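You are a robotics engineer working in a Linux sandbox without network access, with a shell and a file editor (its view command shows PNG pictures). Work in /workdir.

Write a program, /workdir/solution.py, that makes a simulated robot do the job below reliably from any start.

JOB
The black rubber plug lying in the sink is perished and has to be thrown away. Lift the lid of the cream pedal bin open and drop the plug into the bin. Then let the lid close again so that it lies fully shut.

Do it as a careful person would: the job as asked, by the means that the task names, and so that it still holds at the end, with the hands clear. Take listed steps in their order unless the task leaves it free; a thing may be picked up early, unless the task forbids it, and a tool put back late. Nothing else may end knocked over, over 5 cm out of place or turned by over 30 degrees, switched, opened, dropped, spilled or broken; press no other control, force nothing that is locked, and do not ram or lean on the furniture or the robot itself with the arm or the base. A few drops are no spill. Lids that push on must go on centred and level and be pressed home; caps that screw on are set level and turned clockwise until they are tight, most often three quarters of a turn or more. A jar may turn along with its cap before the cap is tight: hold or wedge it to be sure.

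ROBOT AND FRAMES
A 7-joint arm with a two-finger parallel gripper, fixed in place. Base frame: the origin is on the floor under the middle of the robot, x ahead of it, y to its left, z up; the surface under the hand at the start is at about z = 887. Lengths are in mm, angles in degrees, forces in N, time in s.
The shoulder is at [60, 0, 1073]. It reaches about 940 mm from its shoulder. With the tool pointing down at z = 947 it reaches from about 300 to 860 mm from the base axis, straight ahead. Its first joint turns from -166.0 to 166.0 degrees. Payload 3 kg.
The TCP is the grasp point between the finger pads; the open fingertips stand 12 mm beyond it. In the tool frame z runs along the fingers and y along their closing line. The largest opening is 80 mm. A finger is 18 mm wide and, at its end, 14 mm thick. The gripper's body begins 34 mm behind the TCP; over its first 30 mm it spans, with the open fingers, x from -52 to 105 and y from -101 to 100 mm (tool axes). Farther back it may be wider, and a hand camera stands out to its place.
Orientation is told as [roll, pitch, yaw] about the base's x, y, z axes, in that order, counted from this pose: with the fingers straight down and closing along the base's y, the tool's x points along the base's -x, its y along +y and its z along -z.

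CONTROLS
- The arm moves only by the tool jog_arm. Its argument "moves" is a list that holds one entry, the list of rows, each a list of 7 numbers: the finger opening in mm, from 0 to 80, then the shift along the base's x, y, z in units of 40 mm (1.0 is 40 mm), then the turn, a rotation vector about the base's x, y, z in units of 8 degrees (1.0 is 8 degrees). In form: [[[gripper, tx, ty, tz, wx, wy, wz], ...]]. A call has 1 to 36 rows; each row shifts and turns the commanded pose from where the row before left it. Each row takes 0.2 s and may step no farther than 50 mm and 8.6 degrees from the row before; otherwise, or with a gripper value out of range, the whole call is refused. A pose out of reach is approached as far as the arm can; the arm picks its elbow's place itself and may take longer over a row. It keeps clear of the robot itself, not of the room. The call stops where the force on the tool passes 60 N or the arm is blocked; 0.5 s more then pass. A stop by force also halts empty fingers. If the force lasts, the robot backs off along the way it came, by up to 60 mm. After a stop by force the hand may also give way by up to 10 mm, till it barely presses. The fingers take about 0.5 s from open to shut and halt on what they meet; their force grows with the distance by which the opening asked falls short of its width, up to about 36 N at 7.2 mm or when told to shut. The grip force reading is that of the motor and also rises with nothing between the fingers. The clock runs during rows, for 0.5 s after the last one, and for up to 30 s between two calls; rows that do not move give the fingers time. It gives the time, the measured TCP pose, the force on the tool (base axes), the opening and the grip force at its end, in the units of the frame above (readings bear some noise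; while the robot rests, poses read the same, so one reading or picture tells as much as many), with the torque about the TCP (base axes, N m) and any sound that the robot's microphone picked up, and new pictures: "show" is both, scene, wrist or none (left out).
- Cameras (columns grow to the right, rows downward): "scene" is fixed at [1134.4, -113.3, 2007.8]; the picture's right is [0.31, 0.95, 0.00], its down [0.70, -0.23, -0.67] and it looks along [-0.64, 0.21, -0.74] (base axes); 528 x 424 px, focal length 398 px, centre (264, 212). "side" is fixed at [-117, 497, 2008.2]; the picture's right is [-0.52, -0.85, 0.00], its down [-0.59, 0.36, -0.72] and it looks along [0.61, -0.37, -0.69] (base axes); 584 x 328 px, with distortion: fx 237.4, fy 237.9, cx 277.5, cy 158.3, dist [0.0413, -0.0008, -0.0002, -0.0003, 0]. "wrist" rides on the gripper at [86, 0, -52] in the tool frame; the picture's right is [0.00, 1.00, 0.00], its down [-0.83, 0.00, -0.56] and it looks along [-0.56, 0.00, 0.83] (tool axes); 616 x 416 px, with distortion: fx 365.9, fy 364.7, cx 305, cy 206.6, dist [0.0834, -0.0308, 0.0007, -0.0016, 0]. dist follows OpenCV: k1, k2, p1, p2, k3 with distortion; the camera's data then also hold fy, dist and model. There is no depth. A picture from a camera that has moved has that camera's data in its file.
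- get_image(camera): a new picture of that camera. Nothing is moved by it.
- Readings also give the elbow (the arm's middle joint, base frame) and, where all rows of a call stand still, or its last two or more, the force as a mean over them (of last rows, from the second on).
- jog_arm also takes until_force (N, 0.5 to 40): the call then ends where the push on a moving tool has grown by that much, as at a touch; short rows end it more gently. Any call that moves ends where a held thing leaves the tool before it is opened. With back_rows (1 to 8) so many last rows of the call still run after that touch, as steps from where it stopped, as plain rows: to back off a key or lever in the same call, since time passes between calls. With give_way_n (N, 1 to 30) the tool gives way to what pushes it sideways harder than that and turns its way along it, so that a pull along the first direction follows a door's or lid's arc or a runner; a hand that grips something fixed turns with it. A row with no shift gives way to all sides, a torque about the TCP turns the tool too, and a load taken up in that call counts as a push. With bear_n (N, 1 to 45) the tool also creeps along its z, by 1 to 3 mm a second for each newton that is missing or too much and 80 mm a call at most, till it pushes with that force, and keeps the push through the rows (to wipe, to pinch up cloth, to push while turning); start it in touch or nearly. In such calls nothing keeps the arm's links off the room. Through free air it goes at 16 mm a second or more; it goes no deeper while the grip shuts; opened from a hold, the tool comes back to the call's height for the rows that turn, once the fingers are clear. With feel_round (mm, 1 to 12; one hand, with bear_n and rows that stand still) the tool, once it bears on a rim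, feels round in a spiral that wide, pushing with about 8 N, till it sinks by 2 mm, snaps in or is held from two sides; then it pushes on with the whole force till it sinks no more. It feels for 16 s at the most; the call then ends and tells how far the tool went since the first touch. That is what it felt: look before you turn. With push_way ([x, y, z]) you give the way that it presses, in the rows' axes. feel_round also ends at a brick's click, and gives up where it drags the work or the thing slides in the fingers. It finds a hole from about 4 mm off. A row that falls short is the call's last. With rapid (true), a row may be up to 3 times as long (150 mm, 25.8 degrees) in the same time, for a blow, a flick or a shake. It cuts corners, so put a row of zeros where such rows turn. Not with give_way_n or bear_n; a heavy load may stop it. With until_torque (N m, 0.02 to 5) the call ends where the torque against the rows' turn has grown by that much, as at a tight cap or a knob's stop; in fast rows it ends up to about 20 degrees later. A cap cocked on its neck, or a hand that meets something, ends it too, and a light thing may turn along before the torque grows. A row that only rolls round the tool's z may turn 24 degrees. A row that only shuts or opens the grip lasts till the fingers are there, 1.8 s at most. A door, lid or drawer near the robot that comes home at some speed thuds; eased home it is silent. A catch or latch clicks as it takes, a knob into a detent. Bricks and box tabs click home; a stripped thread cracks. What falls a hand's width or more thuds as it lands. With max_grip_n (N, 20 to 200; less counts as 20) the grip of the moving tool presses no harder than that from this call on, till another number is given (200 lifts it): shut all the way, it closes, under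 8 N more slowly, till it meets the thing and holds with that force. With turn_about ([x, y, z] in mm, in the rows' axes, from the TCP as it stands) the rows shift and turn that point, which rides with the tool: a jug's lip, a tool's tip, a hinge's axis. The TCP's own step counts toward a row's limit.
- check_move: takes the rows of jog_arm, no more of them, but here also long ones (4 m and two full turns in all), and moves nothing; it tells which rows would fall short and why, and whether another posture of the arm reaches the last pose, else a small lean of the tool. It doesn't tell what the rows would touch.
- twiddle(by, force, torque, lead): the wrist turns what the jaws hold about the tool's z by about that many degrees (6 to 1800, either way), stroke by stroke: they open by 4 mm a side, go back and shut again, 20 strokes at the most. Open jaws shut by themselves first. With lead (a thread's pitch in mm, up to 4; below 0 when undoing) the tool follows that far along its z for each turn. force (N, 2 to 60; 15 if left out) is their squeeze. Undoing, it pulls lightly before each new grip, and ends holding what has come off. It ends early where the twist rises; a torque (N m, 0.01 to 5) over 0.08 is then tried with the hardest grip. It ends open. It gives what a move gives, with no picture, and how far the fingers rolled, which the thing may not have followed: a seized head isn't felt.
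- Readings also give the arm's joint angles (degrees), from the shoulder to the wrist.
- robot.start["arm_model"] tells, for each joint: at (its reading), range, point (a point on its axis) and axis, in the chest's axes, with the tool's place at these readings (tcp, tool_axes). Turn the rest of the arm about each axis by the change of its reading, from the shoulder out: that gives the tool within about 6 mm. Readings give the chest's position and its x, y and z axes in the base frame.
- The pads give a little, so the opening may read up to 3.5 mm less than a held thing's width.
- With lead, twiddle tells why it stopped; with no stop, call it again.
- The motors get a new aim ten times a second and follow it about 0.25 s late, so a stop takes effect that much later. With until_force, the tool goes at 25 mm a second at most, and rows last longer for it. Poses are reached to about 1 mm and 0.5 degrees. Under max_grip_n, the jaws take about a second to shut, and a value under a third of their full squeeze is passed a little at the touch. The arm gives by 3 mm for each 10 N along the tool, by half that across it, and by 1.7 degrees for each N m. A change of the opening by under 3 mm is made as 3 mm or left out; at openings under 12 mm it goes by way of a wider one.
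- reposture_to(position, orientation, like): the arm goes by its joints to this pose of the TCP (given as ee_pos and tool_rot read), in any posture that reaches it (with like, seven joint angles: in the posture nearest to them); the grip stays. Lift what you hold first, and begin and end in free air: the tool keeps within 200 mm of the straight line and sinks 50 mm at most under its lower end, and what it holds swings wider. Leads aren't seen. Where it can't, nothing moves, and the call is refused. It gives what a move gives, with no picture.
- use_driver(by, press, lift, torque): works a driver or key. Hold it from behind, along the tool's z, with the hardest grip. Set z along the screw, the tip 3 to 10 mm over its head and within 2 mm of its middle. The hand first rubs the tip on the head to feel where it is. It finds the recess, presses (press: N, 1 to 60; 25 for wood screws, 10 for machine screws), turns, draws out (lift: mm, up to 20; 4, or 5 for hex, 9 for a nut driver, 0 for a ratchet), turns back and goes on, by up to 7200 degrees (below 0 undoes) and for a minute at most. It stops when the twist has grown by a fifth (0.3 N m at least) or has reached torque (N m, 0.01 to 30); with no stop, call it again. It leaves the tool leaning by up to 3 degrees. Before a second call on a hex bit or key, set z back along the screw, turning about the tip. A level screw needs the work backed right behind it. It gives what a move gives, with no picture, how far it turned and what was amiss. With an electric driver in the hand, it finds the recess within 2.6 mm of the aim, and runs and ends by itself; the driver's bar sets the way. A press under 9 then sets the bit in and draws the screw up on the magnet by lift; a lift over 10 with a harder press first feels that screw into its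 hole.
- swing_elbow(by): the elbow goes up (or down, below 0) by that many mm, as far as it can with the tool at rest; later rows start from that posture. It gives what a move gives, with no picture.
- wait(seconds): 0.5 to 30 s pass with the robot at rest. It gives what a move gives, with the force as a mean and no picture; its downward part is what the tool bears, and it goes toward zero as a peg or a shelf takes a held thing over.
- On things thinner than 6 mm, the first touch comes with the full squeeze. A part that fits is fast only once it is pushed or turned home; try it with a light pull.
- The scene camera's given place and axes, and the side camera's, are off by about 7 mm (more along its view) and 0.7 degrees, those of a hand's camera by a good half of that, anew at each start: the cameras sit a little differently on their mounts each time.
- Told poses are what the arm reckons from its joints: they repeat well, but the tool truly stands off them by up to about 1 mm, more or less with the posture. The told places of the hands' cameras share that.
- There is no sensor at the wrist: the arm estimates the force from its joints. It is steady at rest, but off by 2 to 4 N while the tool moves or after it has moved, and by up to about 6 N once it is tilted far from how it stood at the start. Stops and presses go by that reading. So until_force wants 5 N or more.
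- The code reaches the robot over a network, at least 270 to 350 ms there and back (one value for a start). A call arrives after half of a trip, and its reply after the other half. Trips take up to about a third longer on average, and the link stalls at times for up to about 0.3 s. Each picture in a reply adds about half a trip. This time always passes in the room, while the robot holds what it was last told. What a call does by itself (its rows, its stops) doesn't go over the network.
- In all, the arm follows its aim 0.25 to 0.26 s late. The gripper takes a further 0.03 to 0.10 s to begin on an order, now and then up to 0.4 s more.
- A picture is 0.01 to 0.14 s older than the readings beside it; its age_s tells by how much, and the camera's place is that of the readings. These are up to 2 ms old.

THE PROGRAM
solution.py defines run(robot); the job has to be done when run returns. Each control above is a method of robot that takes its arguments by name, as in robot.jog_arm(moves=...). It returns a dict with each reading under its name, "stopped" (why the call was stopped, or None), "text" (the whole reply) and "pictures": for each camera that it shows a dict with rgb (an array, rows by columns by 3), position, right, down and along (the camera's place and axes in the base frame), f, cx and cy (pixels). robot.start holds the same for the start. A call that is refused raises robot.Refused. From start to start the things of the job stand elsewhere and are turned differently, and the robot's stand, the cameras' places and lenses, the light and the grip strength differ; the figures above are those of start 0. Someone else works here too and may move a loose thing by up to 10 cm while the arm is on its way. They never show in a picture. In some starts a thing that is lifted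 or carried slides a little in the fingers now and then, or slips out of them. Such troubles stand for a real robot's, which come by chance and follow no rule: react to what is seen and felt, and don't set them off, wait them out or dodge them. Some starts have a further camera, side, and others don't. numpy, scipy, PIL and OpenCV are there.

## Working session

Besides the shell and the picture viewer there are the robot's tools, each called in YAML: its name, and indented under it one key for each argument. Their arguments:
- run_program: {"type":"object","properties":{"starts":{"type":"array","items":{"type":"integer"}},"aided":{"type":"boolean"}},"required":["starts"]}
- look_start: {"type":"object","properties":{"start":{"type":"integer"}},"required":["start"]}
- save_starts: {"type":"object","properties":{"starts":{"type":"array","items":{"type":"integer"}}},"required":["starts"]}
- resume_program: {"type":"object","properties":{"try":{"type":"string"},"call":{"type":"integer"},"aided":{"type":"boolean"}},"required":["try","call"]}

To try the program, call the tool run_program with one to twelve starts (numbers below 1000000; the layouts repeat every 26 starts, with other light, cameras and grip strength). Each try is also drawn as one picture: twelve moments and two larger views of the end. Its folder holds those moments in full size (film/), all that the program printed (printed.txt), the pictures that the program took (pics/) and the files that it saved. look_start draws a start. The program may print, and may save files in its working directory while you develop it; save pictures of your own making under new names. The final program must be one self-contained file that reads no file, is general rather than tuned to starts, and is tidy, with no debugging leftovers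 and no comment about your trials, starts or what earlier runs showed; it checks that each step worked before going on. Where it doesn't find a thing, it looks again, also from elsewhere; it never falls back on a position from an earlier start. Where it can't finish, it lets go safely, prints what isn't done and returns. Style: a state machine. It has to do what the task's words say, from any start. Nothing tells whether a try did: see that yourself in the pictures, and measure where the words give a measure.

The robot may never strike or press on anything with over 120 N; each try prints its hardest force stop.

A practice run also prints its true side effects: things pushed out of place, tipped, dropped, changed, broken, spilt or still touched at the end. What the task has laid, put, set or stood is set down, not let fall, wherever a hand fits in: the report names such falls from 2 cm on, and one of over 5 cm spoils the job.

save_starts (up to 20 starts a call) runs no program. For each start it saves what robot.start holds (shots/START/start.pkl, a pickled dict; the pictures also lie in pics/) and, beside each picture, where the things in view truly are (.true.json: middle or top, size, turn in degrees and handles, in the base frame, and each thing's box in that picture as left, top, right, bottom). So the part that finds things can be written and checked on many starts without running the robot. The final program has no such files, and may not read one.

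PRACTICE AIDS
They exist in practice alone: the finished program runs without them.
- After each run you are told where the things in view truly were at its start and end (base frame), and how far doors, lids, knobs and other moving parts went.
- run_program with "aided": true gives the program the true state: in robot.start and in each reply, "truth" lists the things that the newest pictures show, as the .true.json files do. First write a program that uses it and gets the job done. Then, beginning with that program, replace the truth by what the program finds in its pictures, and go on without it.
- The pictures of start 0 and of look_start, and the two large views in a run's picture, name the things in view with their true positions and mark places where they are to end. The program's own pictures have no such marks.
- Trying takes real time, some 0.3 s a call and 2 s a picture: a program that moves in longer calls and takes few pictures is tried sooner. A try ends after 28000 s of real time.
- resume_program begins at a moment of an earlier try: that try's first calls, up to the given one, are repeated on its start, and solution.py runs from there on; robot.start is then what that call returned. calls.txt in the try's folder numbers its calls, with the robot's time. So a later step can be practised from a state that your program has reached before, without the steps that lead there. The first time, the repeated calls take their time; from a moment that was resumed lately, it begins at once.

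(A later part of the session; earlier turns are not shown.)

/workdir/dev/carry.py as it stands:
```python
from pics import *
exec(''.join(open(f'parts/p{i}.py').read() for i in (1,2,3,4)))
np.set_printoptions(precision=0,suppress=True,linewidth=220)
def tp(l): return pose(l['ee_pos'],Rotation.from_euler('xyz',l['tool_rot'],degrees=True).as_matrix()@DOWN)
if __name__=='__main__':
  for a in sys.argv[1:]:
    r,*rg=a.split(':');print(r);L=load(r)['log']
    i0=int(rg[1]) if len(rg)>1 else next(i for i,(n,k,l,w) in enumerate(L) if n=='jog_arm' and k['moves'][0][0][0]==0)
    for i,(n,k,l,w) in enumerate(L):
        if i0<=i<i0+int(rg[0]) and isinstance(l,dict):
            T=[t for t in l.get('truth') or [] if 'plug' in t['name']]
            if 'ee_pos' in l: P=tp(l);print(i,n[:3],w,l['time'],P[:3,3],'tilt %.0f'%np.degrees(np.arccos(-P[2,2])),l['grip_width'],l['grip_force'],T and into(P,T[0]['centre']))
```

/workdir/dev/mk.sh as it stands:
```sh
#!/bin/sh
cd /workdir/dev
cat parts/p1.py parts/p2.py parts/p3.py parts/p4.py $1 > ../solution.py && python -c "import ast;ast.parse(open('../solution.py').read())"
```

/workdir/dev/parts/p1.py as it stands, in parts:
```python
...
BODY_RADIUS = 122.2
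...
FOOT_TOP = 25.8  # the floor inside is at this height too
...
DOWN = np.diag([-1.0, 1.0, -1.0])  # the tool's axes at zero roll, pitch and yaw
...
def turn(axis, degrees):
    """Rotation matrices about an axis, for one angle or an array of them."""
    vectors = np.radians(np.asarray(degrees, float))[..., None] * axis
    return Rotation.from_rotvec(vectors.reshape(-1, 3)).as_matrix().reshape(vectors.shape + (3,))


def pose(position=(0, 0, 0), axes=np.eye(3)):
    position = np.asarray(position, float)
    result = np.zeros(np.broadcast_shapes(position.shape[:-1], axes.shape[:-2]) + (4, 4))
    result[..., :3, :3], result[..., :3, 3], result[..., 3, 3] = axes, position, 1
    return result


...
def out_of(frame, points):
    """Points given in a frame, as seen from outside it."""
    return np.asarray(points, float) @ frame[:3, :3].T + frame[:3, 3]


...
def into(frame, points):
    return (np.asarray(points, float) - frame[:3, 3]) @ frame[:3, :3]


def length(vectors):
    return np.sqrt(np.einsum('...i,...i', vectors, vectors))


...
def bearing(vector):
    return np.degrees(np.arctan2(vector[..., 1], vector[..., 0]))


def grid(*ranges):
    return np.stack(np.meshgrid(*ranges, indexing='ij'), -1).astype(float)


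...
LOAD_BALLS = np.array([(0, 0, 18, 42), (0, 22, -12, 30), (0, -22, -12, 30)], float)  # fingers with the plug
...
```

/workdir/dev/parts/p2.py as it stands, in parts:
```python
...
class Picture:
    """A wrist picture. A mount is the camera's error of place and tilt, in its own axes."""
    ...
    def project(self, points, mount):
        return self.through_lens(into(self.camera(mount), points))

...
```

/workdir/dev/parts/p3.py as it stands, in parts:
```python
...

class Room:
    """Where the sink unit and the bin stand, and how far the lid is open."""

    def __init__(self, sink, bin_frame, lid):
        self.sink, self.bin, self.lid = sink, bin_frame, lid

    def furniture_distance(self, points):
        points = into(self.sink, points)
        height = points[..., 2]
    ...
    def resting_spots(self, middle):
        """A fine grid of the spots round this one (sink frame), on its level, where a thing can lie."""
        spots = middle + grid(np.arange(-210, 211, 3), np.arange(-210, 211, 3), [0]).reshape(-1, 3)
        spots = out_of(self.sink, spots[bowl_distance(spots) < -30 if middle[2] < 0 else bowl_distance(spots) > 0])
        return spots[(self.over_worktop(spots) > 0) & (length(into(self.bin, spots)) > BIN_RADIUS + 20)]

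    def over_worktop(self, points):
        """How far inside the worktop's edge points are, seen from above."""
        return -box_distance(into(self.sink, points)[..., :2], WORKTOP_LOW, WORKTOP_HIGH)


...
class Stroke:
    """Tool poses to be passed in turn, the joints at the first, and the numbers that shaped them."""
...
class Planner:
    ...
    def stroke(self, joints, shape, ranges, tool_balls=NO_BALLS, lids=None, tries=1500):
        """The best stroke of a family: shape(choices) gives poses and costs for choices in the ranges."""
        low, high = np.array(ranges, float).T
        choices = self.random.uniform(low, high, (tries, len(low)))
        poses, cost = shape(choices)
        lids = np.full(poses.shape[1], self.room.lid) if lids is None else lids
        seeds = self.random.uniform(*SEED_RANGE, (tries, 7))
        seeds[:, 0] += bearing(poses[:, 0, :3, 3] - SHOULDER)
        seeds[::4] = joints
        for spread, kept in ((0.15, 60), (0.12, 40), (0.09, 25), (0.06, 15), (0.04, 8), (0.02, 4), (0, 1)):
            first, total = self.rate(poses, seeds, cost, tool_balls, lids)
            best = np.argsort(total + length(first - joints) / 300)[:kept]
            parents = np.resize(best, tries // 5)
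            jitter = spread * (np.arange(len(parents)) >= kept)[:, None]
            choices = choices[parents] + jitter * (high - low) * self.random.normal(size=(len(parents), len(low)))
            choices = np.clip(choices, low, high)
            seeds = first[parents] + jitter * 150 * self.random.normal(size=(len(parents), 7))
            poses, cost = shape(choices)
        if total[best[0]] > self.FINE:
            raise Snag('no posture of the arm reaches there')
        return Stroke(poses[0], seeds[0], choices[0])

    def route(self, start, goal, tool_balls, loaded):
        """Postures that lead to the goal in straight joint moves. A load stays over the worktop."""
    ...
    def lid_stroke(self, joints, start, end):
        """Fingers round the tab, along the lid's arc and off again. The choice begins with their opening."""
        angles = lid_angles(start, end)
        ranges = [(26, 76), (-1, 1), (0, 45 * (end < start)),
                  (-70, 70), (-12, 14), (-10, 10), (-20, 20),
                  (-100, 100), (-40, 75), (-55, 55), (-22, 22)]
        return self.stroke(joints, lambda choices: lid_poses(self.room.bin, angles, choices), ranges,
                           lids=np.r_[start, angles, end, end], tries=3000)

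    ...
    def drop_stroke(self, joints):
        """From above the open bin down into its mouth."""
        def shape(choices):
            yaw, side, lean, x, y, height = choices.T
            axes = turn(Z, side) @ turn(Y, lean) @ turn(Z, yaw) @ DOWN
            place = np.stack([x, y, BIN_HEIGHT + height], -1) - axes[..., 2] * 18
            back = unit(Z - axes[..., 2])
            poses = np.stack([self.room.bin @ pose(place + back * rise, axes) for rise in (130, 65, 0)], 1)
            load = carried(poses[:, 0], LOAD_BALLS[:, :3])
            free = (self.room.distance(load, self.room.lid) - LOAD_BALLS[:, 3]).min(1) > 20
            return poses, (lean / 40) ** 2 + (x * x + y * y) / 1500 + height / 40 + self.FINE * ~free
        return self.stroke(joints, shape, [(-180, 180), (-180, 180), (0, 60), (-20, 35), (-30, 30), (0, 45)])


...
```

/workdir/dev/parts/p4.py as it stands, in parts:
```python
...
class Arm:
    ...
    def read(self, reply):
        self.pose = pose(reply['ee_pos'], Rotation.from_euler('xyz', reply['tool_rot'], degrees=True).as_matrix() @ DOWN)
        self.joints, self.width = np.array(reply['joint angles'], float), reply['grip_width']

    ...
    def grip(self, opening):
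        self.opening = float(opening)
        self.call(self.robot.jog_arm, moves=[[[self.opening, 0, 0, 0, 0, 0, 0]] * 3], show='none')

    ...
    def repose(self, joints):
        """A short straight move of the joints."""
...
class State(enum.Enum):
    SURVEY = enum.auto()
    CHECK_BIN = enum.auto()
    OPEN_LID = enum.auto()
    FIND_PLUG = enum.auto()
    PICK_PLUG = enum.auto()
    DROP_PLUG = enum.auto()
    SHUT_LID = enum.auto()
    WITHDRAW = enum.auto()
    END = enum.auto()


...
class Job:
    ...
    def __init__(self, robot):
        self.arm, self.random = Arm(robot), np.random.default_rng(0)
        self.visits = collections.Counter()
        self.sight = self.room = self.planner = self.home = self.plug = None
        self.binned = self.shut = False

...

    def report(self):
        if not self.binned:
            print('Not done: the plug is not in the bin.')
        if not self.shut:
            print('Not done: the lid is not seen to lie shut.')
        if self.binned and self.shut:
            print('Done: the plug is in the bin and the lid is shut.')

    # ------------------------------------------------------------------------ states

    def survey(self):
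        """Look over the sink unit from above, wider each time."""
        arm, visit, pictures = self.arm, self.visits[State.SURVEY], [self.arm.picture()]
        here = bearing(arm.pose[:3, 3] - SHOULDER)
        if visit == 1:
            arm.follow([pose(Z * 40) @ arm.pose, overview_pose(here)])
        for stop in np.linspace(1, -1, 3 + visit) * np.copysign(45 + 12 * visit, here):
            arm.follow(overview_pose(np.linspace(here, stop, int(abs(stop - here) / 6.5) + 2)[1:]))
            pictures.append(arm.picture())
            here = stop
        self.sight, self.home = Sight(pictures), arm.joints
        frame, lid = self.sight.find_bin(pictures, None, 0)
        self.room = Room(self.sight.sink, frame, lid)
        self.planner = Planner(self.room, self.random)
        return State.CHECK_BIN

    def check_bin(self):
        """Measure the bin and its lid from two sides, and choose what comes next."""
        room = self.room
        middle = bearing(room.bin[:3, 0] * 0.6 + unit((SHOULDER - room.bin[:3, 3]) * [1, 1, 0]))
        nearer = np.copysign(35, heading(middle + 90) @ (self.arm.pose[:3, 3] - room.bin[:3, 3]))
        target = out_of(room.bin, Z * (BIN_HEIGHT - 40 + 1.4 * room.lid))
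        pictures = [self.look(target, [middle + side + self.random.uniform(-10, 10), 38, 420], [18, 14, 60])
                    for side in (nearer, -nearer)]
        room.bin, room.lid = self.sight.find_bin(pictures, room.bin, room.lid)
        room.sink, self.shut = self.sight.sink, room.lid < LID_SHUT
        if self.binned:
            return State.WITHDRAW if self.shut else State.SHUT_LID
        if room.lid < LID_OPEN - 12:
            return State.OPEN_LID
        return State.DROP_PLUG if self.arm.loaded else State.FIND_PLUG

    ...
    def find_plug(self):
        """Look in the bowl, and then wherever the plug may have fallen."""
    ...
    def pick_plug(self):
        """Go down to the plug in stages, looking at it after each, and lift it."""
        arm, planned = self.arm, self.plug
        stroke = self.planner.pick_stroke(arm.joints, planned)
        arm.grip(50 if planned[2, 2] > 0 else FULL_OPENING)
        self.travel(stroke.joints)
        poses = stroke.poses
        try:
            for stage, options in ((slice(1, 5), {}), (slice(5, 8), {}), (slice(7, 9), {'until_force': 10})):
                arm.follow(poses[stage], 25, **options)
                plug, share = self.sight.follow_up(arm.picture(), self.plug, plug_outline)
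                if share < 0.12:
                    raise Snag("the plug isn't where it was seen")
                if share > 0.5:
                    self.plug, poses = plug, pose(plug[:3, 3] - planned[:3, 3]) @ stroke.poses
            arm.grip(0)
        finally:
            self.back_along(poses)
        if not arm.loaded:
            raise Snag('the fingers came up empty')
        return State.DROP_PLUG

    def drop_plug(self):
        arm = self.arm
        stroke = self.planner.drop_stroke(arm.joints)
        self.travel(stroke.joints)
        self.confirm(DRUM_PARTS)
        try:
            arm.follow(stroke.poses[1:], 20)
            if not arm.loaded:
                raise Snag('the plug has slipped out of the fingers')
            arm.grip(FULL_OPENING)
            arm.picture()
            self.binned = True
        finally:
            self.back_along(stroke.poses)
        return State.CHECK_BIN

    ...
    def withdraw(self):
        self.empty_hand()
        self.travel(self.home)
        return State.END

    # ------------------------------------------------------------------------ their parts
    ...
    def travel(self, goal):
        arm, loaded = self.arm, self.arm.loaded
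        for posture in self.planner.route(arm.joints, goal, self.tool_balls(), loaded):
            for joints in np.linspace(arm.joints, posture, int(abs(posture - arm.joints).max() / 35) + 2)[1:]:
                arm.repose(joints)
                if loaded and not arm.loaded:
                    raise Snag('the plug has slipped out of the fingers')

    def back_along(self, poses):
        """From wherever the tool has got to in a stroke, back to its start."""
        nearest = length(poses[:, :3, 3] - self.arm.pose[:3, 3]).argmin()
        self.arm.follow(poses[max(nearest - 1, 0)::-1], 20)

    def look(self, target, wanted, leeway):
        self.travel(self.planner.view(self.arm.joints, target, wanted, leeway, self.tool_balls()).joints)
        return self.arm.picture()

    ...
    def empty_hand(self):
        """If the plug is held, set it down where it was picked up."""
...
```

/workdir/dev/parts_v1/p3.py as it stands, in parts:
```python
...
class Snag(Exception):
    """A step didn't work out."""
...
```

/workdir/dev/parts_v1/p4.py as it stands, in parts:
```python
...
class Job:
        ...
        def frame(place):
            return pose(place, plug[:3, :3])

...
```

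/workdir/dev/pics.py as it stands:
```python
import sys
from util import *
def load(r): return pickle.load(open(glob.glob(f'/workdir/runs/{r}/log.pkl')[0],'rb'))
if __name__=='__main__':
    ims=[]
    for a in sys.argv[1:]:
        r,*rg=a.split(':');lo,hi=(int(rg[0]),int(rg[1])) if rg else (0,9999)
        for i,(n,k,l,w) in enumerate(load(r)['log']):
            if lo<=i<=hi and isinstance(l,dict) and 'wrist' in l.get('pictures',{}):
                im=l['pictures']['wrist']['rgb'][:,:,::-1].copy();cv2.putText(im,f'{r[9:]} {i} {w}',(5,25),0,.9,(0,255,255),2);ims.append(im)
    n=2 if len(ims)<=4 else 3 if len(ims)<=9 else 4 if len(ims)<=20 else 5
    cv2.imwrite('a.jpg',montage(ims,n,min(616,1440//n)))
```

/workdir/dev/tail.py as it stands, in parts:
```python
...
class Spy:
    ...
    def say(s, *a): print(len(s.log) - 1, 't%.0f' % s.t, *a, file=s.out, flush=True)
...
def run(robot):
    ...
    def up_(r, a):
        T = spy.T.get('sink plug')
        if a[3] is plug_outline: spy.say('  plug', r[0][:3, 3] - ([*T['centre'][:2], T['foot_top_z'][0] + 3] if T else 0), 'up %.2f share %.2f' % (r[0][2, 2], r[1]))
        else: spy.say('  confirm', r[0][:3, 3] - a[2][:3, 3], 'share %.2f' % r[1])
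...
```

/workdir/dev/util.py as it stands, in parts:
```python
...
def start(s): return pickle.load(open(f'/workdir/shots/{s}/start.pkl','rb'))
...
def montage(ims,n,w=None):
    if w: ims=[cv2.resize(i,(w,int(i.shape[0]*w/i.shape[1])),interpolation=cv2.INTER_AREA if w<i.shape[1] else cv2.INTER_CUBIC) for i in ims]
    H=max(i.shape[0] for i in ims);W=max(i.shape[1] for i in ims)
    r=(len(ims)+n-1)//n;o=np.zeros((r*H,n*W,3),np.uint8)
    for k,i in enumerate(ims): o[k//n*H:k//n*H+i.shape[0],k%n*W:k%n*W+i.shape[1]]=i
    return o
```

```bash
cd /workdir/dev && cp -r parts parts_v2 && python - <<'E'
import re
def sub(f,a,b):
    s=open(f).read();assert s.count(a)==1,(f,a,s.count(a));open(f,'w').write(s.replace(a,b))
f='parts/p4.py'
sub(f,"""    DROP_PLUG = enum.auto()
""","""    DROP_PLUG = enum.auto()
    LOOK_IN_BIN = enum.auto()
    LEAVE_PLUG = enum.auto()
""")
s=open(f).read();a=s.index("        self.binned = self.shut = False");b=s.index("    def report")
s=s[:a]+'''        self.binned = self.abandoned = self.shut = self.withdrawn = False

    def run(self):
        states = {  # what a state does, where a snag leads, how often it may be visited, and where it leads then
            State.SURVEY: (self.survey, State.SURVEY, 3, State.END),
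            State.CHECK_BIN: (self.check_bin, State.CHECK_BIN, 30, State.WITHDRAW),
            State.OPEN_LID: (self.open_lid, State.CHECK_BIN, 6, State.LEAVE_PLUG),
            State.FIND_PLUG: (self.find_plug, State.LOOK_IN_BIN, 12, State.LEAVE_PLUG),
            State.PICK_PLUG: (self.pick_plug, State.FIND_PLUG, 12, State.LEAVE_PLUG),
            State.DROP_PLUG: (self.drop_plug, State.CHECK_BIN, 8, State.LEAVE_PLUG),
            State.LOOK_IN_BIN: (self.look_in_bin, State.FIND_PLUG, 3, State.LEAVE_PLUG),
            State.LEAVE_PLUG: (self.leave_plug, State.LEAVE_PLUG, 3, State.WITHDRAW),
            State.SHUT_LID: (self.shut_lid, State.CHECK_BIN, 6, State.WITHDRAW),
            State.WITHDRAW: (self.withdraw, State.WITHDRAW, 3, State.END),
        }
        state = State.SURVEY
        while state is not State.END:
            action, after_snag, limit, after_limit = states[state]
            self.visits[state] += 1
            try:
                state = action() if self.visits[state] <= limit else after_limit
            except (Snag, self.arm.robot.Refused) as snag:
                print(f'{state.name}: {snag}')
                state = after_snag
        self.report()

'''+s[b:]
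a=s.index("    def report");b=s.index("    # ------------------------------------------------------------------------ states")
s=s[:a]+'''    def report(self):
        for done, step in ((self.binned, 'the plug is seen in the bin'), (self.shut, 'the lid is seen to lie shut'),
                           (self.withdrawn, 'the arm is withdrawn')):
            print(f"{'Done' if done else 'NOT DONE'}: {step}")

'''+s[b:]
open(f,'w').write(s)
sub(f,"        if self.binned:\n            return State.WITHDRAW if","        if self.binned or self.abandoned:\n            return State.WITHDRAW if")
sub(f,"if share < 0.12:","if share < 0.3:")
sub(f,"""            arm.picture()
            self.binned = True
        finally:
            self.back_along(stroke.poses)
        return State.CHECK_BIN
""",'''        finally:
            self.back_along(stroke.poses)
        return State.LOOK_IN_BIN

    def look_in_bin(self):
        """See that the plug lies on the bin's floor."""
        room = self.room
        for _ in range(2):
            wanted = [bearing(room.bin[:3, 0]) + self.random.uniform(-90, 90), 87, 480]
            picture = self.look(out_of(room.bin, Z * FOOT_TOP), wanted, [90, 4, 50])
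            if self.sight.find_plug(picture, room.bin_spots()) is not None:
                self.binned = True
                return State.CHECK_BIN
        raise Snag('no plug is seen in the bin')

    def leave_plug(self):
        """Give up on the plug, so that only the lid is left to shut."""
        self.empty_hand()
        self.abandoned = True
        return State.CHECK_BIN
''')
sub(f,"        self.travel(self.home)\n","        self.travel(self.home)\n        self.withdrawn = True\n")
f='parts/p3.py'
sub(f,'''    def over_worktop(''','''    def bin_spots(self):
        """The same for the bin's floor."""
        spots = SPOTS[length(SPOTS) < BODY_RADIUS - 20]
        return out_of(self.bin, spots + Z * FOOT_TOP)

    def over_worktop(''')
sub(f,"middle + grid(np.arange(-210, 211, 3), np.arange(-210, 211, 3), [0]).reshape(-1, 3)","middle + SPOTS")
sub(f,"class Room:","SPOTS = grid(np.arange(-210, 211, 3), np.arange(-210, 211, 3), [0]).reshape(-1, 3)\n\n\nclass Room:")
sub(f,"(-70, 70), (-12, 14), (-10, 10), (-20, 20),","(-82, 82), (-12, 20), (-12, 12), (-22, 22),")
sub(f,"(-20, 35), (-30, 30), (0, 45)]","(-20, 35), (-30, 30), (0, 110)]")
sub(f,'''        """The best stroke of a family: shape(choices) gives poses and costs for choices in the ranges."""
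''','''        """The best stroke of a family: shape(choices) gives poses and costs for choices in the ranges."""
        for effort in (1, 4):
            stroke, cost = self.evolve(joints, shape, ranges, tool_balls, lids, tries * effort)
            if cost < self.FINE:
                return stroke
        raise Snag('no posture of the arm reaches there')

    def evolve(self, joints, shape, ranges, tool_balls, lids, tries):
        """Draw strokes at random, and vary the best of them less and less."""
''')
sub(f,'''        if total[best[0]] > self.FINE:
            raise Snag('no posture of the arm reaches there')
        return Stroke(poses[0], seeds[0], choices[0])''','''        return Stroke(poses[0], seeds[0], choices[0]), total[best[0]]''')
E
cat > hook_drop.py <<'E'
    R = np.random.default_rng(int(abs(sum(robot.start['joint angles'])) * 10) + int(robot.start['pictures']['wrist']['rgb'].sum()))
    dp = job.drop_plug
    def dp2():
        arm = job.arm
        if job.visits[State.DROP_PLUG] <= NDROP:
            mode = R.choice(MODES); spy.say('INJECT', mode); K = job.room.sink
            def go(place, lo, hi):
                def shape(c): return pose(np.broadcast_to(place, (len(c), 3)), turn(Z, c[:, 0]) @ turn(Y, c[:, 1]) @ turn(Z, c[:, 2]) @ DOWN)[:, None], c[:, 0] * 0
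                st = job.planner.stroke(arm.joints, shape, [(-180, 180), (lo, hi), (-180, 180)], LOAD_BALLS)
                for q in job.planner.route(arm.joints, st.joints, LOAD_BALLS, False):
                    for j in np.linspace(arm.joints, q, int(abs(q - arm.joints).max() / 35) + 2)[1:]: arm.repose(j)
            try:
                if mode == 1: go(out_of(K, [R.uniform(-60, 60), R.uniform(-80, 80), 90]), 95, 125)
                if mode == 2: go(out_of(K, [-200 if into(K, job.room.bin[:3, 3])[0] > 0 else 200, R.uniform(-450, -280), 78]), 0, 10)
                if mode == 3: go(out_of(job.room.bin, [20, 0, 480]), 20, 100)
                if mode == 4: go(out_of(K, [R.uniform(-100, 100), R.uniform(-100, 100), R.uniform(-150, 0)]), 0, 30)
            except Snag as e: spy.say('inject failed', e)
            arm.grip(80); arm.grip(0)
            raise Snag('injected')
        return dp()
    job.drop_plug = dp2
E
cat > mkh.sh <<'E'
#!/bin/sh
cd /workdir/dev
python - "$1" "$2" <<'P'
import sys
open('tail_h.py','w').write(open('tail.py').read().replace('    # HOOK\n',open(sys.argv[1]).read())+'\n'+sys.argv[2]+'\n')
P
./mk.sh tail_h.py
E
chmod +x mkh.sh; sed -i "s/'up %.2f share %.2f' % (r\[0\]\[2, 2\], r\[1\]))/T and (T['tilt'], into(job.room.sink, T['centre'])), 'up %.2f share %.2f' % (r[0][2, 2], r[1]))/" tail.py; ./mkh.sh hook_drop.py "NDROP=2;MODES=[0,1,1,4]"
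```

```text
(no output)
```

run_program:
  starts: [39,40,42,45,46,47]
  aided: true

```text
start 39: the program ran to its end; ended at 235 s after 121 calls; force stops 0; side effects: none; picture: runs/015_start39/film.png
truly, at the start (base frame, mm): pedal bin lid middle [570.0, -22.0, 1246.0], turned to -0.0 degrees (shut 0.0, open 94.0); sink plug middle [629.0, 337.0, 658.0], turned -61.0 degrees; pedal bin middle [570.0, -23.0, 1056.0], turned -176.0 degrees; extractor switch middle [885.0, -92.0, 1459.0], turned to -10.0 degrees (shut -10.0, open 10.0); pedal middle [560.0, 127.0, 922.0], turned to -0.0 degrees (shut 0.0, open 6.0)
truly, at the end (base frame, mm): pedal bin lid middle [570.0, -22.0, 1246.0], turned to -0.0 degrees (shut 0.0, open 94.0); pedal bin middle [570.0, -23.0, 1056.0], turned -176.0 degrees
truly, parts that move: pedal bin lid turns from 0 (shut) to 94 (open) degrees: -0 at the start, -0 to 85.2 on the way, -0 at the end; extractor switch turns from -10 (shut) to 10 (open) degrees: -10 at the start, -10 to -10 on the way, -10 at the end; pedal turns from 0 (shut) to 6 (open) degrees: -0 at the start, -0 to -0 on the way, -0 at the end; water heat dial turns from 0 (shut) to 210 (open) degrees: 70 at the start, 70 to 70 on the way, 70 at the end; mixer spout turns from -45 (shut) to 45 (open) degrees: 19 at the start, 19 to 19 on the way, 19 at the end
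DROP_PLUG: injected
DROP_PLUG: injected
Done: the plug is seen in the bin
Done: the lid is seen to lie shut
Done: the arm is withdrawn

start 40: the program ran to its end; ended at 366 s after 197 calls; force stops 0; side effects: none; picture: runs/015_start40/film.png
truly, at the start (base frame, mm): pedal bin lid middle [570.0, 78.0, 1240.0], turned to -0.0 degrees (shut 0.0, open 94.0); sink plug middle [571.0, 465.0, 652.0], turned -14.0 degrees; pedal bin middle [571.0, 78.0, 1050.0], turned -90.0 degrees
truly, at the end (base frame, mm): pedal bin lid middle [570.0, 78.0, 1240.0], turned to -0.0 degrees (shut 0.0, open 94.0); sink plug middle [563.0, 69.0, 916.0], turned -109.0 degrees; pedal bin middle [571.0, 78.0, 1050.0], turned -90.0 degrees
truly, parts that move: pedal bin lid turns from 0 (shut) to 94 (open) degrees: -0 at the start, -0 to 85.6 on the way, -0 at the end; pedal turns from 0 (shut) to 6 (open) degrees: -0 at the start, -0 to -0 on the way, -0 at the end; extractor switch turns from -10 (shut) to 10 (open) degrees: -10 at the start, -10 to -10 on the way, -10 at the end; mixer spout turns from -45 (shut) to 45 (open) degrees: 19 at the start, 19 to 19 on the way, 19 at the end; mixer head turns from -60 (shut) to 60 (open) degrees: -60 at the start, -60 to -60 on the way, -60 at the end; mixer lever turns from 0 (shut) to 28 (open) degrees: -0 at the start, -0 to -0 on the way, -0 at the end; water heat dial turns from 0 (shut) to 210 (open) degrees: 70 at the start, 70 to 70 on the way, 70 at the end
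DROP_PLUG: injected
DROP_PLUG: injected
PICK_PLUG: the arm stopped: stopped in row 3: the force on the tool changed by as much as was asked; the commanded pose now lies on the row's line, as far along as the tool got
PICK_PLUG: the arm stopped: stopped in row 3: the force on the tool changed by as much as was asked; the commanded pose now lies on the row's line, as far along as the tool got
PICK_PLUG: the arm stopped: stopped in row 3: the force on the tool changed by as much as was asked; the commanded pose now lies on the row's line, as far along as the tool got
PICK_PLUG: the plug isn't where it was seen
PICK_PLUG: the arm stopped: stopped in row 3: the force on the tool changed by as much as was asked; the commanded pose now lies on the row's line, as far along as the tool got
Done: the plug is seen in the bin
Done: the lid is seen to lie shut
Done: the arm is withdrawn

start 42: the program ran to its end; ended at 376 s after 187 calls; force stops 0; side effects: none; picture: runs/015_start42/film.png
truly, at the start (base frame, mm): pedal bin lid middle [598.0, -147.0, 1257.0], turned to -0.0 degrees (shut 0.0, open 94.0); sink plug middle [422.0, 385.0, 669.0], turned 150.0 degrees; pedal bin middle [598.0, -146.0, 1067.0], turned 1.0 degrees; extractor switch middle [799.0, -301.0, 1470.0], turned to -10.0 degrees (shut -10.0, open 10.0); pedal middle [601.0, -296.0, 933.0], turned to -0.0 degrees (shut 0.0, open 6.0)
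truly, at the end (base frame, mm): pedal bin lid middle [598.0, -147.0, 1257.0], turned to -0.0 degrees (shut 0.0, open 94.0); sink plug middle [482.0, 430.0, 670.0], turned -40.0 degrees; pedal bin middle [598.0, -146.0, 1067.0], turned 1.0 degrees
truly, parts that move: pedal bin lid turns from 0 (shut) to 94 (open) degrees: -0 at the start, -0 to 85.6 on the way, -0 at the end; extractor switch turns from -10 (shut) to 10 (open) degrees: -10 at the start, -10 to -10 on the way, -10 at the end; pedal turns from 0 (shut) to 6 (open) degrees: -0 at the start, -0 to -0 on the way, -0 at the end; mixer lever turns from 0 (shut) to 28 (open) degrees: -0 at the start, -0 to -0 on the way, -0 at the end; mixer spout turns from -45 (shut) to 45 (open) degrees: 19 at the start, 19 to 19 on the way, 19 at the end
DROP_PLUG: injected
DROP_PLUG: injected
PICK_PLUG: no posture of the arm reaches there
PICK_PLUG: the plug isn't where it was seen
PICK_PLUG: no posture of the arm reaches there
PICK_PLUG: the plug isn't where it was seen
PICK_PLUG: no posture of the arm reaches there
PICK_PLUG: the plug isn't where it was seen
PICK_PLUG: no posture of the arm reaches there
PICK_PLUG: no posture of the arm reaches there
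PICK_PLUG: the plug isn't where it was seen
PICK_PLUG: the plug isn't where it was seen
NOT DONE: the plug is seen in the bin
Done: the lid is seen to lie shut
Done: the arm is withdrawn

start 45: the program ran to its end; ended at 273 s after 140 calls; force stops 0; side effects: none; picture: runs/015_start45/film.png
truly, at the start (base frame, mm): pedal bin lid middle [542.0, -414.0, 1257.0], turned to -0.0 degrees (shut 0.0, open 94.0); sink plug middle [730.0, 24.0, 668.0], turned 164.0 degrees; pedal bin middle [543.0, -414.0, 1066.0], turned -106.0 degrees
truly, at the end (base frame, mm): pedal bin lid middle [542.0, -414.0, 1257.0], turned to -0.0 degrees (shut 0.0, open 94.0); sink plug middle [573.0, -436.0, 934.0], turned 148.0 degrees; pedal bin middle [543.0, -414.0, 1066.0], turned -106.0 degrees
truly, parts that move: pedal bin lid turns from 0 (shut) to 94 (open) degrees: -0 at the start, -0 to 85.6 on the way, -0 at the end; extractor switch turns from -10 (shut) to 10 (open) degrees: -10 at the start, -10 to -10 on the way, -10 at the end; pedal turns from 0 (shut) to 6 (open) degrees: -0 at the start, -0 to -0 on the way, -0 at the end; mixer spout turns from -45 (shut) to 45 (open) degrees: 19 at the start, 19 to 19 on the way, 19 at the end; mixer head turns from -60 (shut) to 60 (open) degrees: -60 at the start, -60 to -60 on the way, -60 at the end; mixer lever turns from 0 (shut) to 28 (open) degrees: -0 at the start, -0 to -0 on the way, -0 at the end; water heat dial turns from 0 (shut) to 210 (open) degrees: 70 at the start, 70 to 70 on the way, 70 at the end; water heater switch turns from -10 (shut) to 10 (open) degrees: 10 at the start, 10 to 10 on the way, 10 at the end
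DROP_PLUG: injected
DROP_PLUG: injected
Done: the plug is seen in the bin
Done: the lid is seen to lie shut
Done: the arm is withdrawn

start 46: the program ran to its end; ended at 282 s after 144 calls; force stops 0; side effects: none; picture: runs/015_start46/film.png
truly, at the start (base frame, mm): pedal bin lid middle [519.0, 154.0, 1259.0], turned to -0.0 degrees (shut 0.0, open 94.0); sink plug middle [325.0, 538.0, 670.0], turned -100.0 degrees; pedal bin middle [518.0, 153.0, 1068.0], turned 135.0 degrees
truly, at the end (base frame, mm): pedal bin lid middle [519.0, 154.0, 1259.0], turned to -0.0 degrees (shut 0.0, open 94.0); sink plug middle [561.0, 140.0, 934.0], turned -44.0 degrees; pedal bin middle [518.0, 153.0, 1068.0], turned 135.0 degrees
truly, parts that move: pedal bin lid turns from 0 (shut) to 94 (open) degrees: -0 at the start, -0 to 85.6 on the way, -0 at the end; water heat dial turns from 0 (shut) to 210 (open) degrees: 70 at the start, 70 to 70 on the way, 70 at the end; water heater switch turns from -10 (shut) to 10 (open) degrees: 10 at the start, 10 to 10 on the way, 10 at the end; pedal turns from 0 (shut) to 6 (open) degrees: -0 at the start, -0 to -0 on the way, -0 at the end; mixer spout turns from -45 (shut) to 45 (open) degrees: 19 at the start, 19 to 19 on the way, 19 at the end; mixer lever turns from 0 (shut) to 28 (open) degrees: -0 at the start, -0 to -0 on the way, -0 at the end; mixer head turns from -60 (shut) to 60 (open) degrees: -60 at the start, -60 to -60 on the way, -60 at the end
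DROP_PLUG: injected
DROP_PLUG: injected
Done: the plug is seen in the bin
Done: the lid is seen to lie shut
Done: the arm is withdrawn

start 47: the program ran to its end; ended at 466 s after 244 calls; force stops 0; side effects: right bowl plug on the floor; picture: runs/015_start47/film.png
truly, at the start (base frame, mm): pedal bin lid middle [503.0, -482.0, 1250.0], turned to -0.0 degrees (shut 0.0, open 94.0); sink plug middle [727.0, 78.0, 661.0], turned 80.0 degrees; pedal bin middle [504.0, -482.0, 1059.0], turned -109.0 degrees
truly, at the end (base frame, mm): pedal bin lid middle [503.0, -482.0, 1250.0], turned to -0.0 degrees (shut 0.0, open 94.0); sink plug middle [1573.0, 1573.0, 16.0], turned -161.0 degrees; pedal bin middle [504.0, -483.0, 1059.0], turned -109.0 degrees
truly, parts that move: pedal bin lid turns from 0 (shut) to 94 (open) degrees: -0 at the start, -0 to 85.6 on the way, -0 at the end; extractor switch turns from -10 (shut) to 10 (open) degrees: -10 at the start, -10 to -10 on the way, -10 at the end; pedal turns from 0 (shut) to 6 (open) degrees: -0 at the start, -0 to -0 on the way, -0 at the end; water heat dial turns from 0 (shut) to 210 (open) degrees: 70 at the start, 70 to 70 on the way, 70 at the end; mixer spout turns from -45 (shut) to 45 (open) degrees: 19 at the start, 19 to 19 on the way, 19 at the end; mixer head turns from -60 (shut) to 60 (open) degrees: -60 at the start, -60 to -60 on the way, -60 at the end; mixer lever turns from 0 (shut) to 28 (open) degrees: -0 at the start, -0 to -0 on the way, -0 at the end; gas cock turns from 0 (shut) to 90 (open) degrees: 90 at the start, 90 to 90 on the way, 90 at the end
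PICK_PLUG: the plug isn't where it was seen
DROP_PLUG: injected
DROP_PLUG: injected
CHECK_BIN: the arm stopped: the held thing left the tool; the commanded pose is now the measured one
PICK_PLUG: the fingers came up empty
PICK_PLUG: the plug isn't where it was seen
FIND_PLUG: no posture of the arm reaches there
LOOK_IN_BIN: no plug is seen in the bin
PICK_PLUG: the plug isn't where it was seen
PICK_PLUG: the fingers came up empty
PICK_PLUG: the plug isn't where it was seen
PICK_PLUG: the plug isn't where it was seen
PICK_PLUG: the plug isn't where it was seen
PICK_PLUG: no posture of the arm reaches there
PICK_PLUG: the plug isn't where it was seen
NOT DONE: the plug is seen in the bin
Done: the lid is seen to lie shut
Done: the arm is withdrawn
```

```bash
cd /workdir/dev && cat > nn.sh <<'E'
#!/bin/sh
for r in "$@"; do echo "#### $r"; sed -n '/INJECT/,$p' /workdir/runs/$r/notes.txt | grep -v -e POSTURE -e REFUSED -e '  bin ' -e confirm -e stroke -e 'grip [1-9]' -e '== ' | cut -d' ' -f1,3- | sed -e 's/np.float64//; s/array//; s/  */ /g; s/EXTRA//' | cut -c1-110 | awk '/score/{printf "%s ",$0;next}{print}' | head -${N:-40}; done
E
chmod +x nn.sh; N=32 ./nn.sh 015_start40 015_start42 015_start47; N=24 ./nn.sh 015_start45 015_start46
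```

```text
#### 015_start40
46 INJECT 1
50  jog_arm {'heard': 'thud, thud'} None
51 grip 0 0.0
60 score 0.53 60 score 0.54 60 plug [-0.4 2.6 43.1] (114, ([ -0.2, -163.2, -213.3])) up -0.69 share 0.70
67 plug [-3.4 5.8 43.1] (114, ([ -0.2, -163.2, -213.3])) up -0.69 share 0.58
69 plug [-2.7 4.4 45.7] (114, ([ -0.2, -163.2, -213.3])) up -0.69 share 0.43
71 plug [ 1. 0.8 43.7] (114, ([ -0.2, -163.2, -213.3])) up -0.69 share 1.00
72 grip 0 60.5
73 INJECT 1
79  jog_arm {'heard': 'thud, thud'} None
80 grip 0 0.0
92 score 0.88 92 plug [2.3 5.9 4.5] (17, ([ 138.9, 98.9, -216.4])) up 1.00 share 0.53
98 plug [2.2 7. 4.5] (17, ([ 138.9, 98.9, -216.4])) up 1.00 share 0.32
100 plug [2.8 7.3 5.1] (17, ([ 138.9, 98.9, -216.4])) up 1.00 share 0.40
101  jog_arm {'stopped in row 3': "the force on the tool changed by as much as was asked; the commanded pose n
102 SNAG the arm stopped: stopped in row 3: the force on the tool changed by as much as was asked; the command
105 score 1.00 105 plug [3.7 8.4 4.1] (15, ([ 137.5, 98.9, -217.4])) up 1.00 share 0.92
110 plug [1.3 6.5 3.5] (15, ([ 137.5, 98.9, -217.4])) up 1.00 share 0.45
112 plug [1.4 7.4 3.6] (15, ([ 137.5, 98.9, -217.4])) up 1.00 share 0.32
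113  jog_arm {'stopped in row 3': "the force on the tool changed by as much as was asked; the commanded pose n
114 SNAG the arm stopped: stopped in row 3: the force on the tool changed by as much as was asked; the command
117 score 1.00 117 plug [4.6 7.2 3. ] (12, ([ 135.4, 99.6, -218.4])) up 1.00 share 0.85
122 plug [1.3 5.4 3.2] (12, ([ 135.4, 99.6, -218.4])) up 1.00 share 0.50
124 plug [1.9 5. 3.8] (12, ([ 135.4, 99.6, -218.4])) up 1.00 share 0.34
125  jog_arm {'stopped in row 3': "the force on the tool changed by as much as was asked; the commanded pose n
126 SNAG the arm stopped: stopped in row 3: the force on the tool changed by as much as was asked; the command
129 score 0.64 129 score 0.66 129 plug [ 2.6 -4. 23.2] (7, ([ 131.8, 98.9, -221.4])) up -0.69 share 0.72
134 plug [ 1.2 -4.3 22.3] (7, ([ 131.8, 98.9, -221.4])) up -0.69 share 0.48
136 plug [ 0.3 -5.5 23.5] (7, ([ 131.8, 98.9, -221.4])) up -0.69 share 0.28
137 SNAG the plug isn't where it was seen
140 score 0.99 140 plug [3.7 6.3 1.9] (7, ([ 131.8, 98.9, -221.4])) up 1.00 share 0.93
145 plug [1.1 4.1 2.1] (7, ([ 131.8, 98.9, -221.4])) up 1.00 share 0.52
#### 015_start42
53 INJECT 4
56  jog_arm {'heard': 'thud'} None
57 grip 0 0.0
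71 score 1.00 71 plug [0.7 1.3 0. ] (0, ([ 28.6, 75.7, -225.5])) up 1.00 share 0.96
76 plug [1.7 1. 0.5] (0, ([ 28.6, 75.7, -225.5])) up 1.00 share 0.88
78 plug [1.1 1.2 1.6] (0, ([ 28.6, 75.7, -225.5])) up 1.00 share 0.95
80 plug [1.1 1.1 1.7] (0, ([ 28.6, 75.7, -225.5])) up 1.00 share 0.80
81 grip 0 18.3
82 INJECT 1
86  jog_arm {'heard': 'thud, thud'} None
87 grip 0 0.0
101 score 0.72 101 score 0.94 101 plug [ 7. -2.9 42.1] (136, ([ -25.9, 148. , -224.6])) up -0.69 share 0.92
101 SNAG no posture of the arm reaches there
103 score 0.80 103 plug [ 9.7 4.1 20.4] (136, ([ -25.9, 148. , -224.6])) up 1.00 share 0.45
109 plug [ 6.8 5.8 20.6] (136, ([ -25.9, 148. , -224.6])) up 1.00 share 0.16
110 SNAG the plug isn't where it was seen
113 score 0.71 113 score 0.89 113 plug [ 8. -2.7 42.4] (136, ([ -25.9, 148. , -224.6])) up -0.69 share 0.64
113 SNAG no posture of the arm reaches there
115 score 0.79 115 plug [ 5.6 7. 20.4] (136, ([ -25.9, 148. , -224.6])) up 1.00 share 0.36
120 plug [ 2.6 13.3 20.7] (136, ([ -25.9, 148. , -224.6])) up 1.00 share 0.25
121 SNAG the plug isn't where it was seen
125 score 0.69 125 score 0.92 125 plug [ 5.8 -0.8 42.1] (136, ([ -25.9, 148. , -224.6])) up -0.69 share 0.79
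125 SNAG no posture of the arm reaches there
127 score 0.92 127 plug [ 7.5 3.6 20.4] (136, ([ -25.9, 148. , -224.6])) up 1.00 share 0.58
132 plug [ 6.3 6.3 21. ] (136, ([ -25.9, 148. , -224.6])) up 1.00 share 0.12
133 SNAG the plug isn't where it was seen
136 score 0.63 136 score 0.73 136 plug [ 6.1 -3.9 42.2] (136, ([ -25.9, 148. , -224.6])) up -0.69 share 0.74
136 SNAG no posture of the arm reaches there
138 score 0.68 138 score 0.94 138 plug [ 8.5 -1.6 42.1] (136, ([ -25.9, 148. , -224.6])) up -0.69 share 0.68
138 SNAG no posture of the arm reaches there
140 score 0.76 140 plug [ 7.6 3.9 20.4] (136, ([ -25.9, 148. , -224.6])) up 1.00 share 0.43
146 plug [ 5.3 7.7 20.8] (136, ([ -25.9, 148. , -224.6])) up 1.00 share 0.19
#### 015_start47
59 INJECT 1
65 grip 0 17.0
72 INJECT 1
78 grip 0 8.7
85  reposture_to {'heard': 'thud, click, thud'} the held thing left the tool; the commanded pose is now the me
85 SNAG the arm stopped: the held thing left the tool; the commanded pose is now the measured one
86  reposture_to {'heard': 'thud, thud, thud'} None
94 score 0.32 94 score 0.44 96 score 0.40 96 score 0.51 96 plug [ -780.8 -1627.9 693.9] (136, ([-491.1, 1741.8, -870.2])) up -0.69 share 0.62
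101 plug [ -781.2 -1628.4 697.3] (136, ([-491.1, 1741.8, -870.2])) up -0.69 share 0.86
103 plug [ -779.9 -1629.1 696.2] (136, ([-491.1, 1741.8, -870.2])) up -0.69 share 0.33
105 plug [ -782.1 -1629.4 697.5] (136, ([-491.1, 1741.8, -870.2])) up -0.69 share 0.33
106 grip 0 0.0
107 SNAG the fingers came up empty
109 score 0.31 109 score 0.45 111 score 0.48 111 score 0.53 111 plug [ -789.5 -1622.9 693.8] (136, ([-491.1, 1741.8, -870.2])) up -0.69 share 0.62
117 plug [ -798.4 -1629.8 693.7] (136, ([-491.1, 1741.8, -870.2])) up -0.69 share 0.55
119 plug [ -802.5 -1631.5 692.9] (136, ([-491.1, 1741.8, -870.2])) up -0.69 share 0.20
120 SNAG the plug isn't where it was seen
122 score 0.26 122 score 0.45 124 score 0.31 124 score 0.47 126 score 0.03 126 score 0.19 129 score 0.43 129 score 0.48 133 score 0.10 133 score 0.13 137 score 0.21 137 score 0.25 137 SNAG no posture of the arm reaches there
139 score 0.16 139 score 0.27 141 score 0.13 141 score 0.30 141 SNAG no plug is seen in the bin
144 score 0.40 144 score 0.49 146 score 0.41 146 score 0.52 146 plug [ -788.8 -1622.5 693.9] (136, ([-491.1, 1741.8, -870.2])) up -0.69 share 0.60
152 plug [ -798.1 -1629.6 693.5] (136, ([-491.1, 1741.8, -870.2])) up -0.69 share 0.55
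154 plug [ -802.3 -1631.5 692.6] (136, ([-491.1, 1741.8, -870.2])) up -0.69 share 0.18
155 SNAG the plug isn't where it was seen
158 score 0.42 158 score 0.53 158 plug [ -781. -1628.1 693.9] (136, ([-491.1, 1741.8, -870.2])) up -0.69 share 0.59
164 plug [ -780.9 -1628.2 697.3] (136, ([-491.1, 1741.8, -870.2])) up -0.69 share 0.99
166 plug [ -779.7 -1629.4 696.1] (136, ([-491.1, 1741.8, -870.2])) up -0.69 share 0.34
168 plug [ -781.8 -1629.1 697.5] (136, ([-491.1, 1741.8, -870.2])) up -0.69 share 0.39
169 grip 0 0.0
170 SNAG the fingers came up empty
173 score 0.35 173 score 0.46 175 score 0.43 175 score 0.56 175 plug [ -798.1 -1623.1 693.9] (136, ([-491.1, 1741.8, -870.2])) up -0.69 share 0.62
179 plug [ -794.3 -1625.4 693.6] (136, ([-491.1, 1741.8, -870.2])) up -0.69 share 0.10
180 SNAG the plug isn't where it was seen
#### 015_start45
49 INJECT 4
53  jog_arm {'heard': 'thud'} None
54 grip 0 0.0
66 score 0.97 66 plug [ 0. -1. -1.2] (0, ([ 9.3, 57.7, -225.2])) up 1.00 share 0.98
70 plug [ 0.6 -1.2 -0.9] (0, ([ 9.3, 57.7, -225.2])) up 1.00 share 0.91
72 plug [ 0.6 -1.1 0.6] (0, ([ 9.3, 57.7, -225.2])) up 1.00 share 0.92
74 plug [ 0.3 -1.4 1.7] (0, ([ 9.3, 57.7, -225.2])) up 1.00 share 0.88
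75 grip 0 17.6
76 INJECT 4
79  jog_arm {'heard': 'thud'} None
80 grip 0 0.0
92 score 0.44 92 score 0.60 92 plug [-7.2 -3.4 46.1] (136, ([ 20.4, -117.7, -223.3])) up -0.69 share 0.78
98 plug [-6.6 -2.9 46.5] (136, ([ 20.4, -117.7, -223.3])) up -0.69 share 0.97
100 plug [-6.8 -3. 47.1] (136, ([ 20.4, -117.7, -223.3])) up -0.69 share 0.78
102 plug [-7.1 -2.6 45.9] (136, ([ 20.4, -117.7, -223.3])) up -0.69 share 1.00
103 grip 0 57.8
109  jog_arm {'heard': 'thud'} None
114 score 0.59 114 score 0.83 114 plug [-7.3 -4. 49.2] (136, ([ 195.2, -392.3, 40.7])) up -0.69 share 0.59
140 end; mount [-2.5 -1.1 6.1 0.1 -0.2 -0.3] cpu 29
#### 015_start46
54 INJECT 1
59  jog_arm {'heard': 'thud'} None
60 grip 0 0.0
69 score 1.00 69 plug [-0.7 -2.1 -1.5] (0, ([-137.6, -99.3, -225. ])) up 1.00 share 0.96
74 plug [-0.1 -0.7 -1. ] (0, ([-137.6, -99.3, -225. ])) up 1.00 share 0.94
76 plug [-0. -0.9 0.1] (0, ([-137.6, -99.3, -225. ])) up 1.00 share 0.95
78 plug [-0.1 -0.7 1.2] (0, ([-137.6, -99.3, -225. ])) up 1.00 share 0.91
79 grip 0 18.1
80 INJECT 0
81  jog_arm {'heard': 'thud, thud'} None
82 grip 0 0.0
92 score 0.99 92 plug [-2. -1. -1.1] (0, ([-148.5, 88.4, -225.2])) up 1.00 share 0.84
98 plug [ 0.9 -0.6 -0.7] (0, ([-148.5, 88.4, -225.2])) up 1.00 share 0.93
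100 plug [ 0.9 -0.5 0.4] (0, ([-148.5, 88.4, -225.2])) up 1.00 share 0.94
102 plug [ 1. -0.3 1.2] (0, ([-148.5, 88.4, -225.2])) up 1.00 share 0.89
103 grip 0 17.8
110  jog_arm {'heard': 'thud'} None
116 score 0.93 116 plug [-0.8 -0.2 1.4] (0, ([-101.5, -345.9, 38.8])) up 1.00 share 0.75
144 end; mount [ 0.7 -3.1 -6.7 -0.2 -0. 0.4] cpu 26
```

```bash
cd /workdir/dev && cat > crop.py <<'E'
from carry import *
ims=[]
for a in sys.argv[1:]:
    r,*I=a.split(':');D=load(r);L=D['log']
    for i in map(int,I):
        l=L[i][2];im=l['pictures']['wrist']['rgb'][:,:,::-1]
        T=[t for t in l.get('truth') or [] if 'plug' in t['name'] and t['centre'][2]>500]
        P=Picture(l['pictures']['wrist'],80);c=T[0]['centre'] if T else out_of(D['sink'],[0,0,-240])
        p=P.project(c,D['mount']);s=int(365*(130 if T else 420)/length(P.frame[:3,3]-c))
        im=cv2.resize(cv2.getRectSubPix(np.ascontiguousarray(im),(s,s),tuple(p)),(260,260),interpolation=cv2.INTER_CUBIC)
        cv2.putText(im,f'{r[9:]} {i}',(5,20),0,.6,(0,255,255),1);ims.append(im)
cv2.imwrite('a.jpg',montage(ims,5))
E
python crop.py 015_start40:60:69:92:100:129 015_start42:101:103:109 015_start45:92:100:102:114 015_start47:96:103:158
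```

```text
(no output)
```

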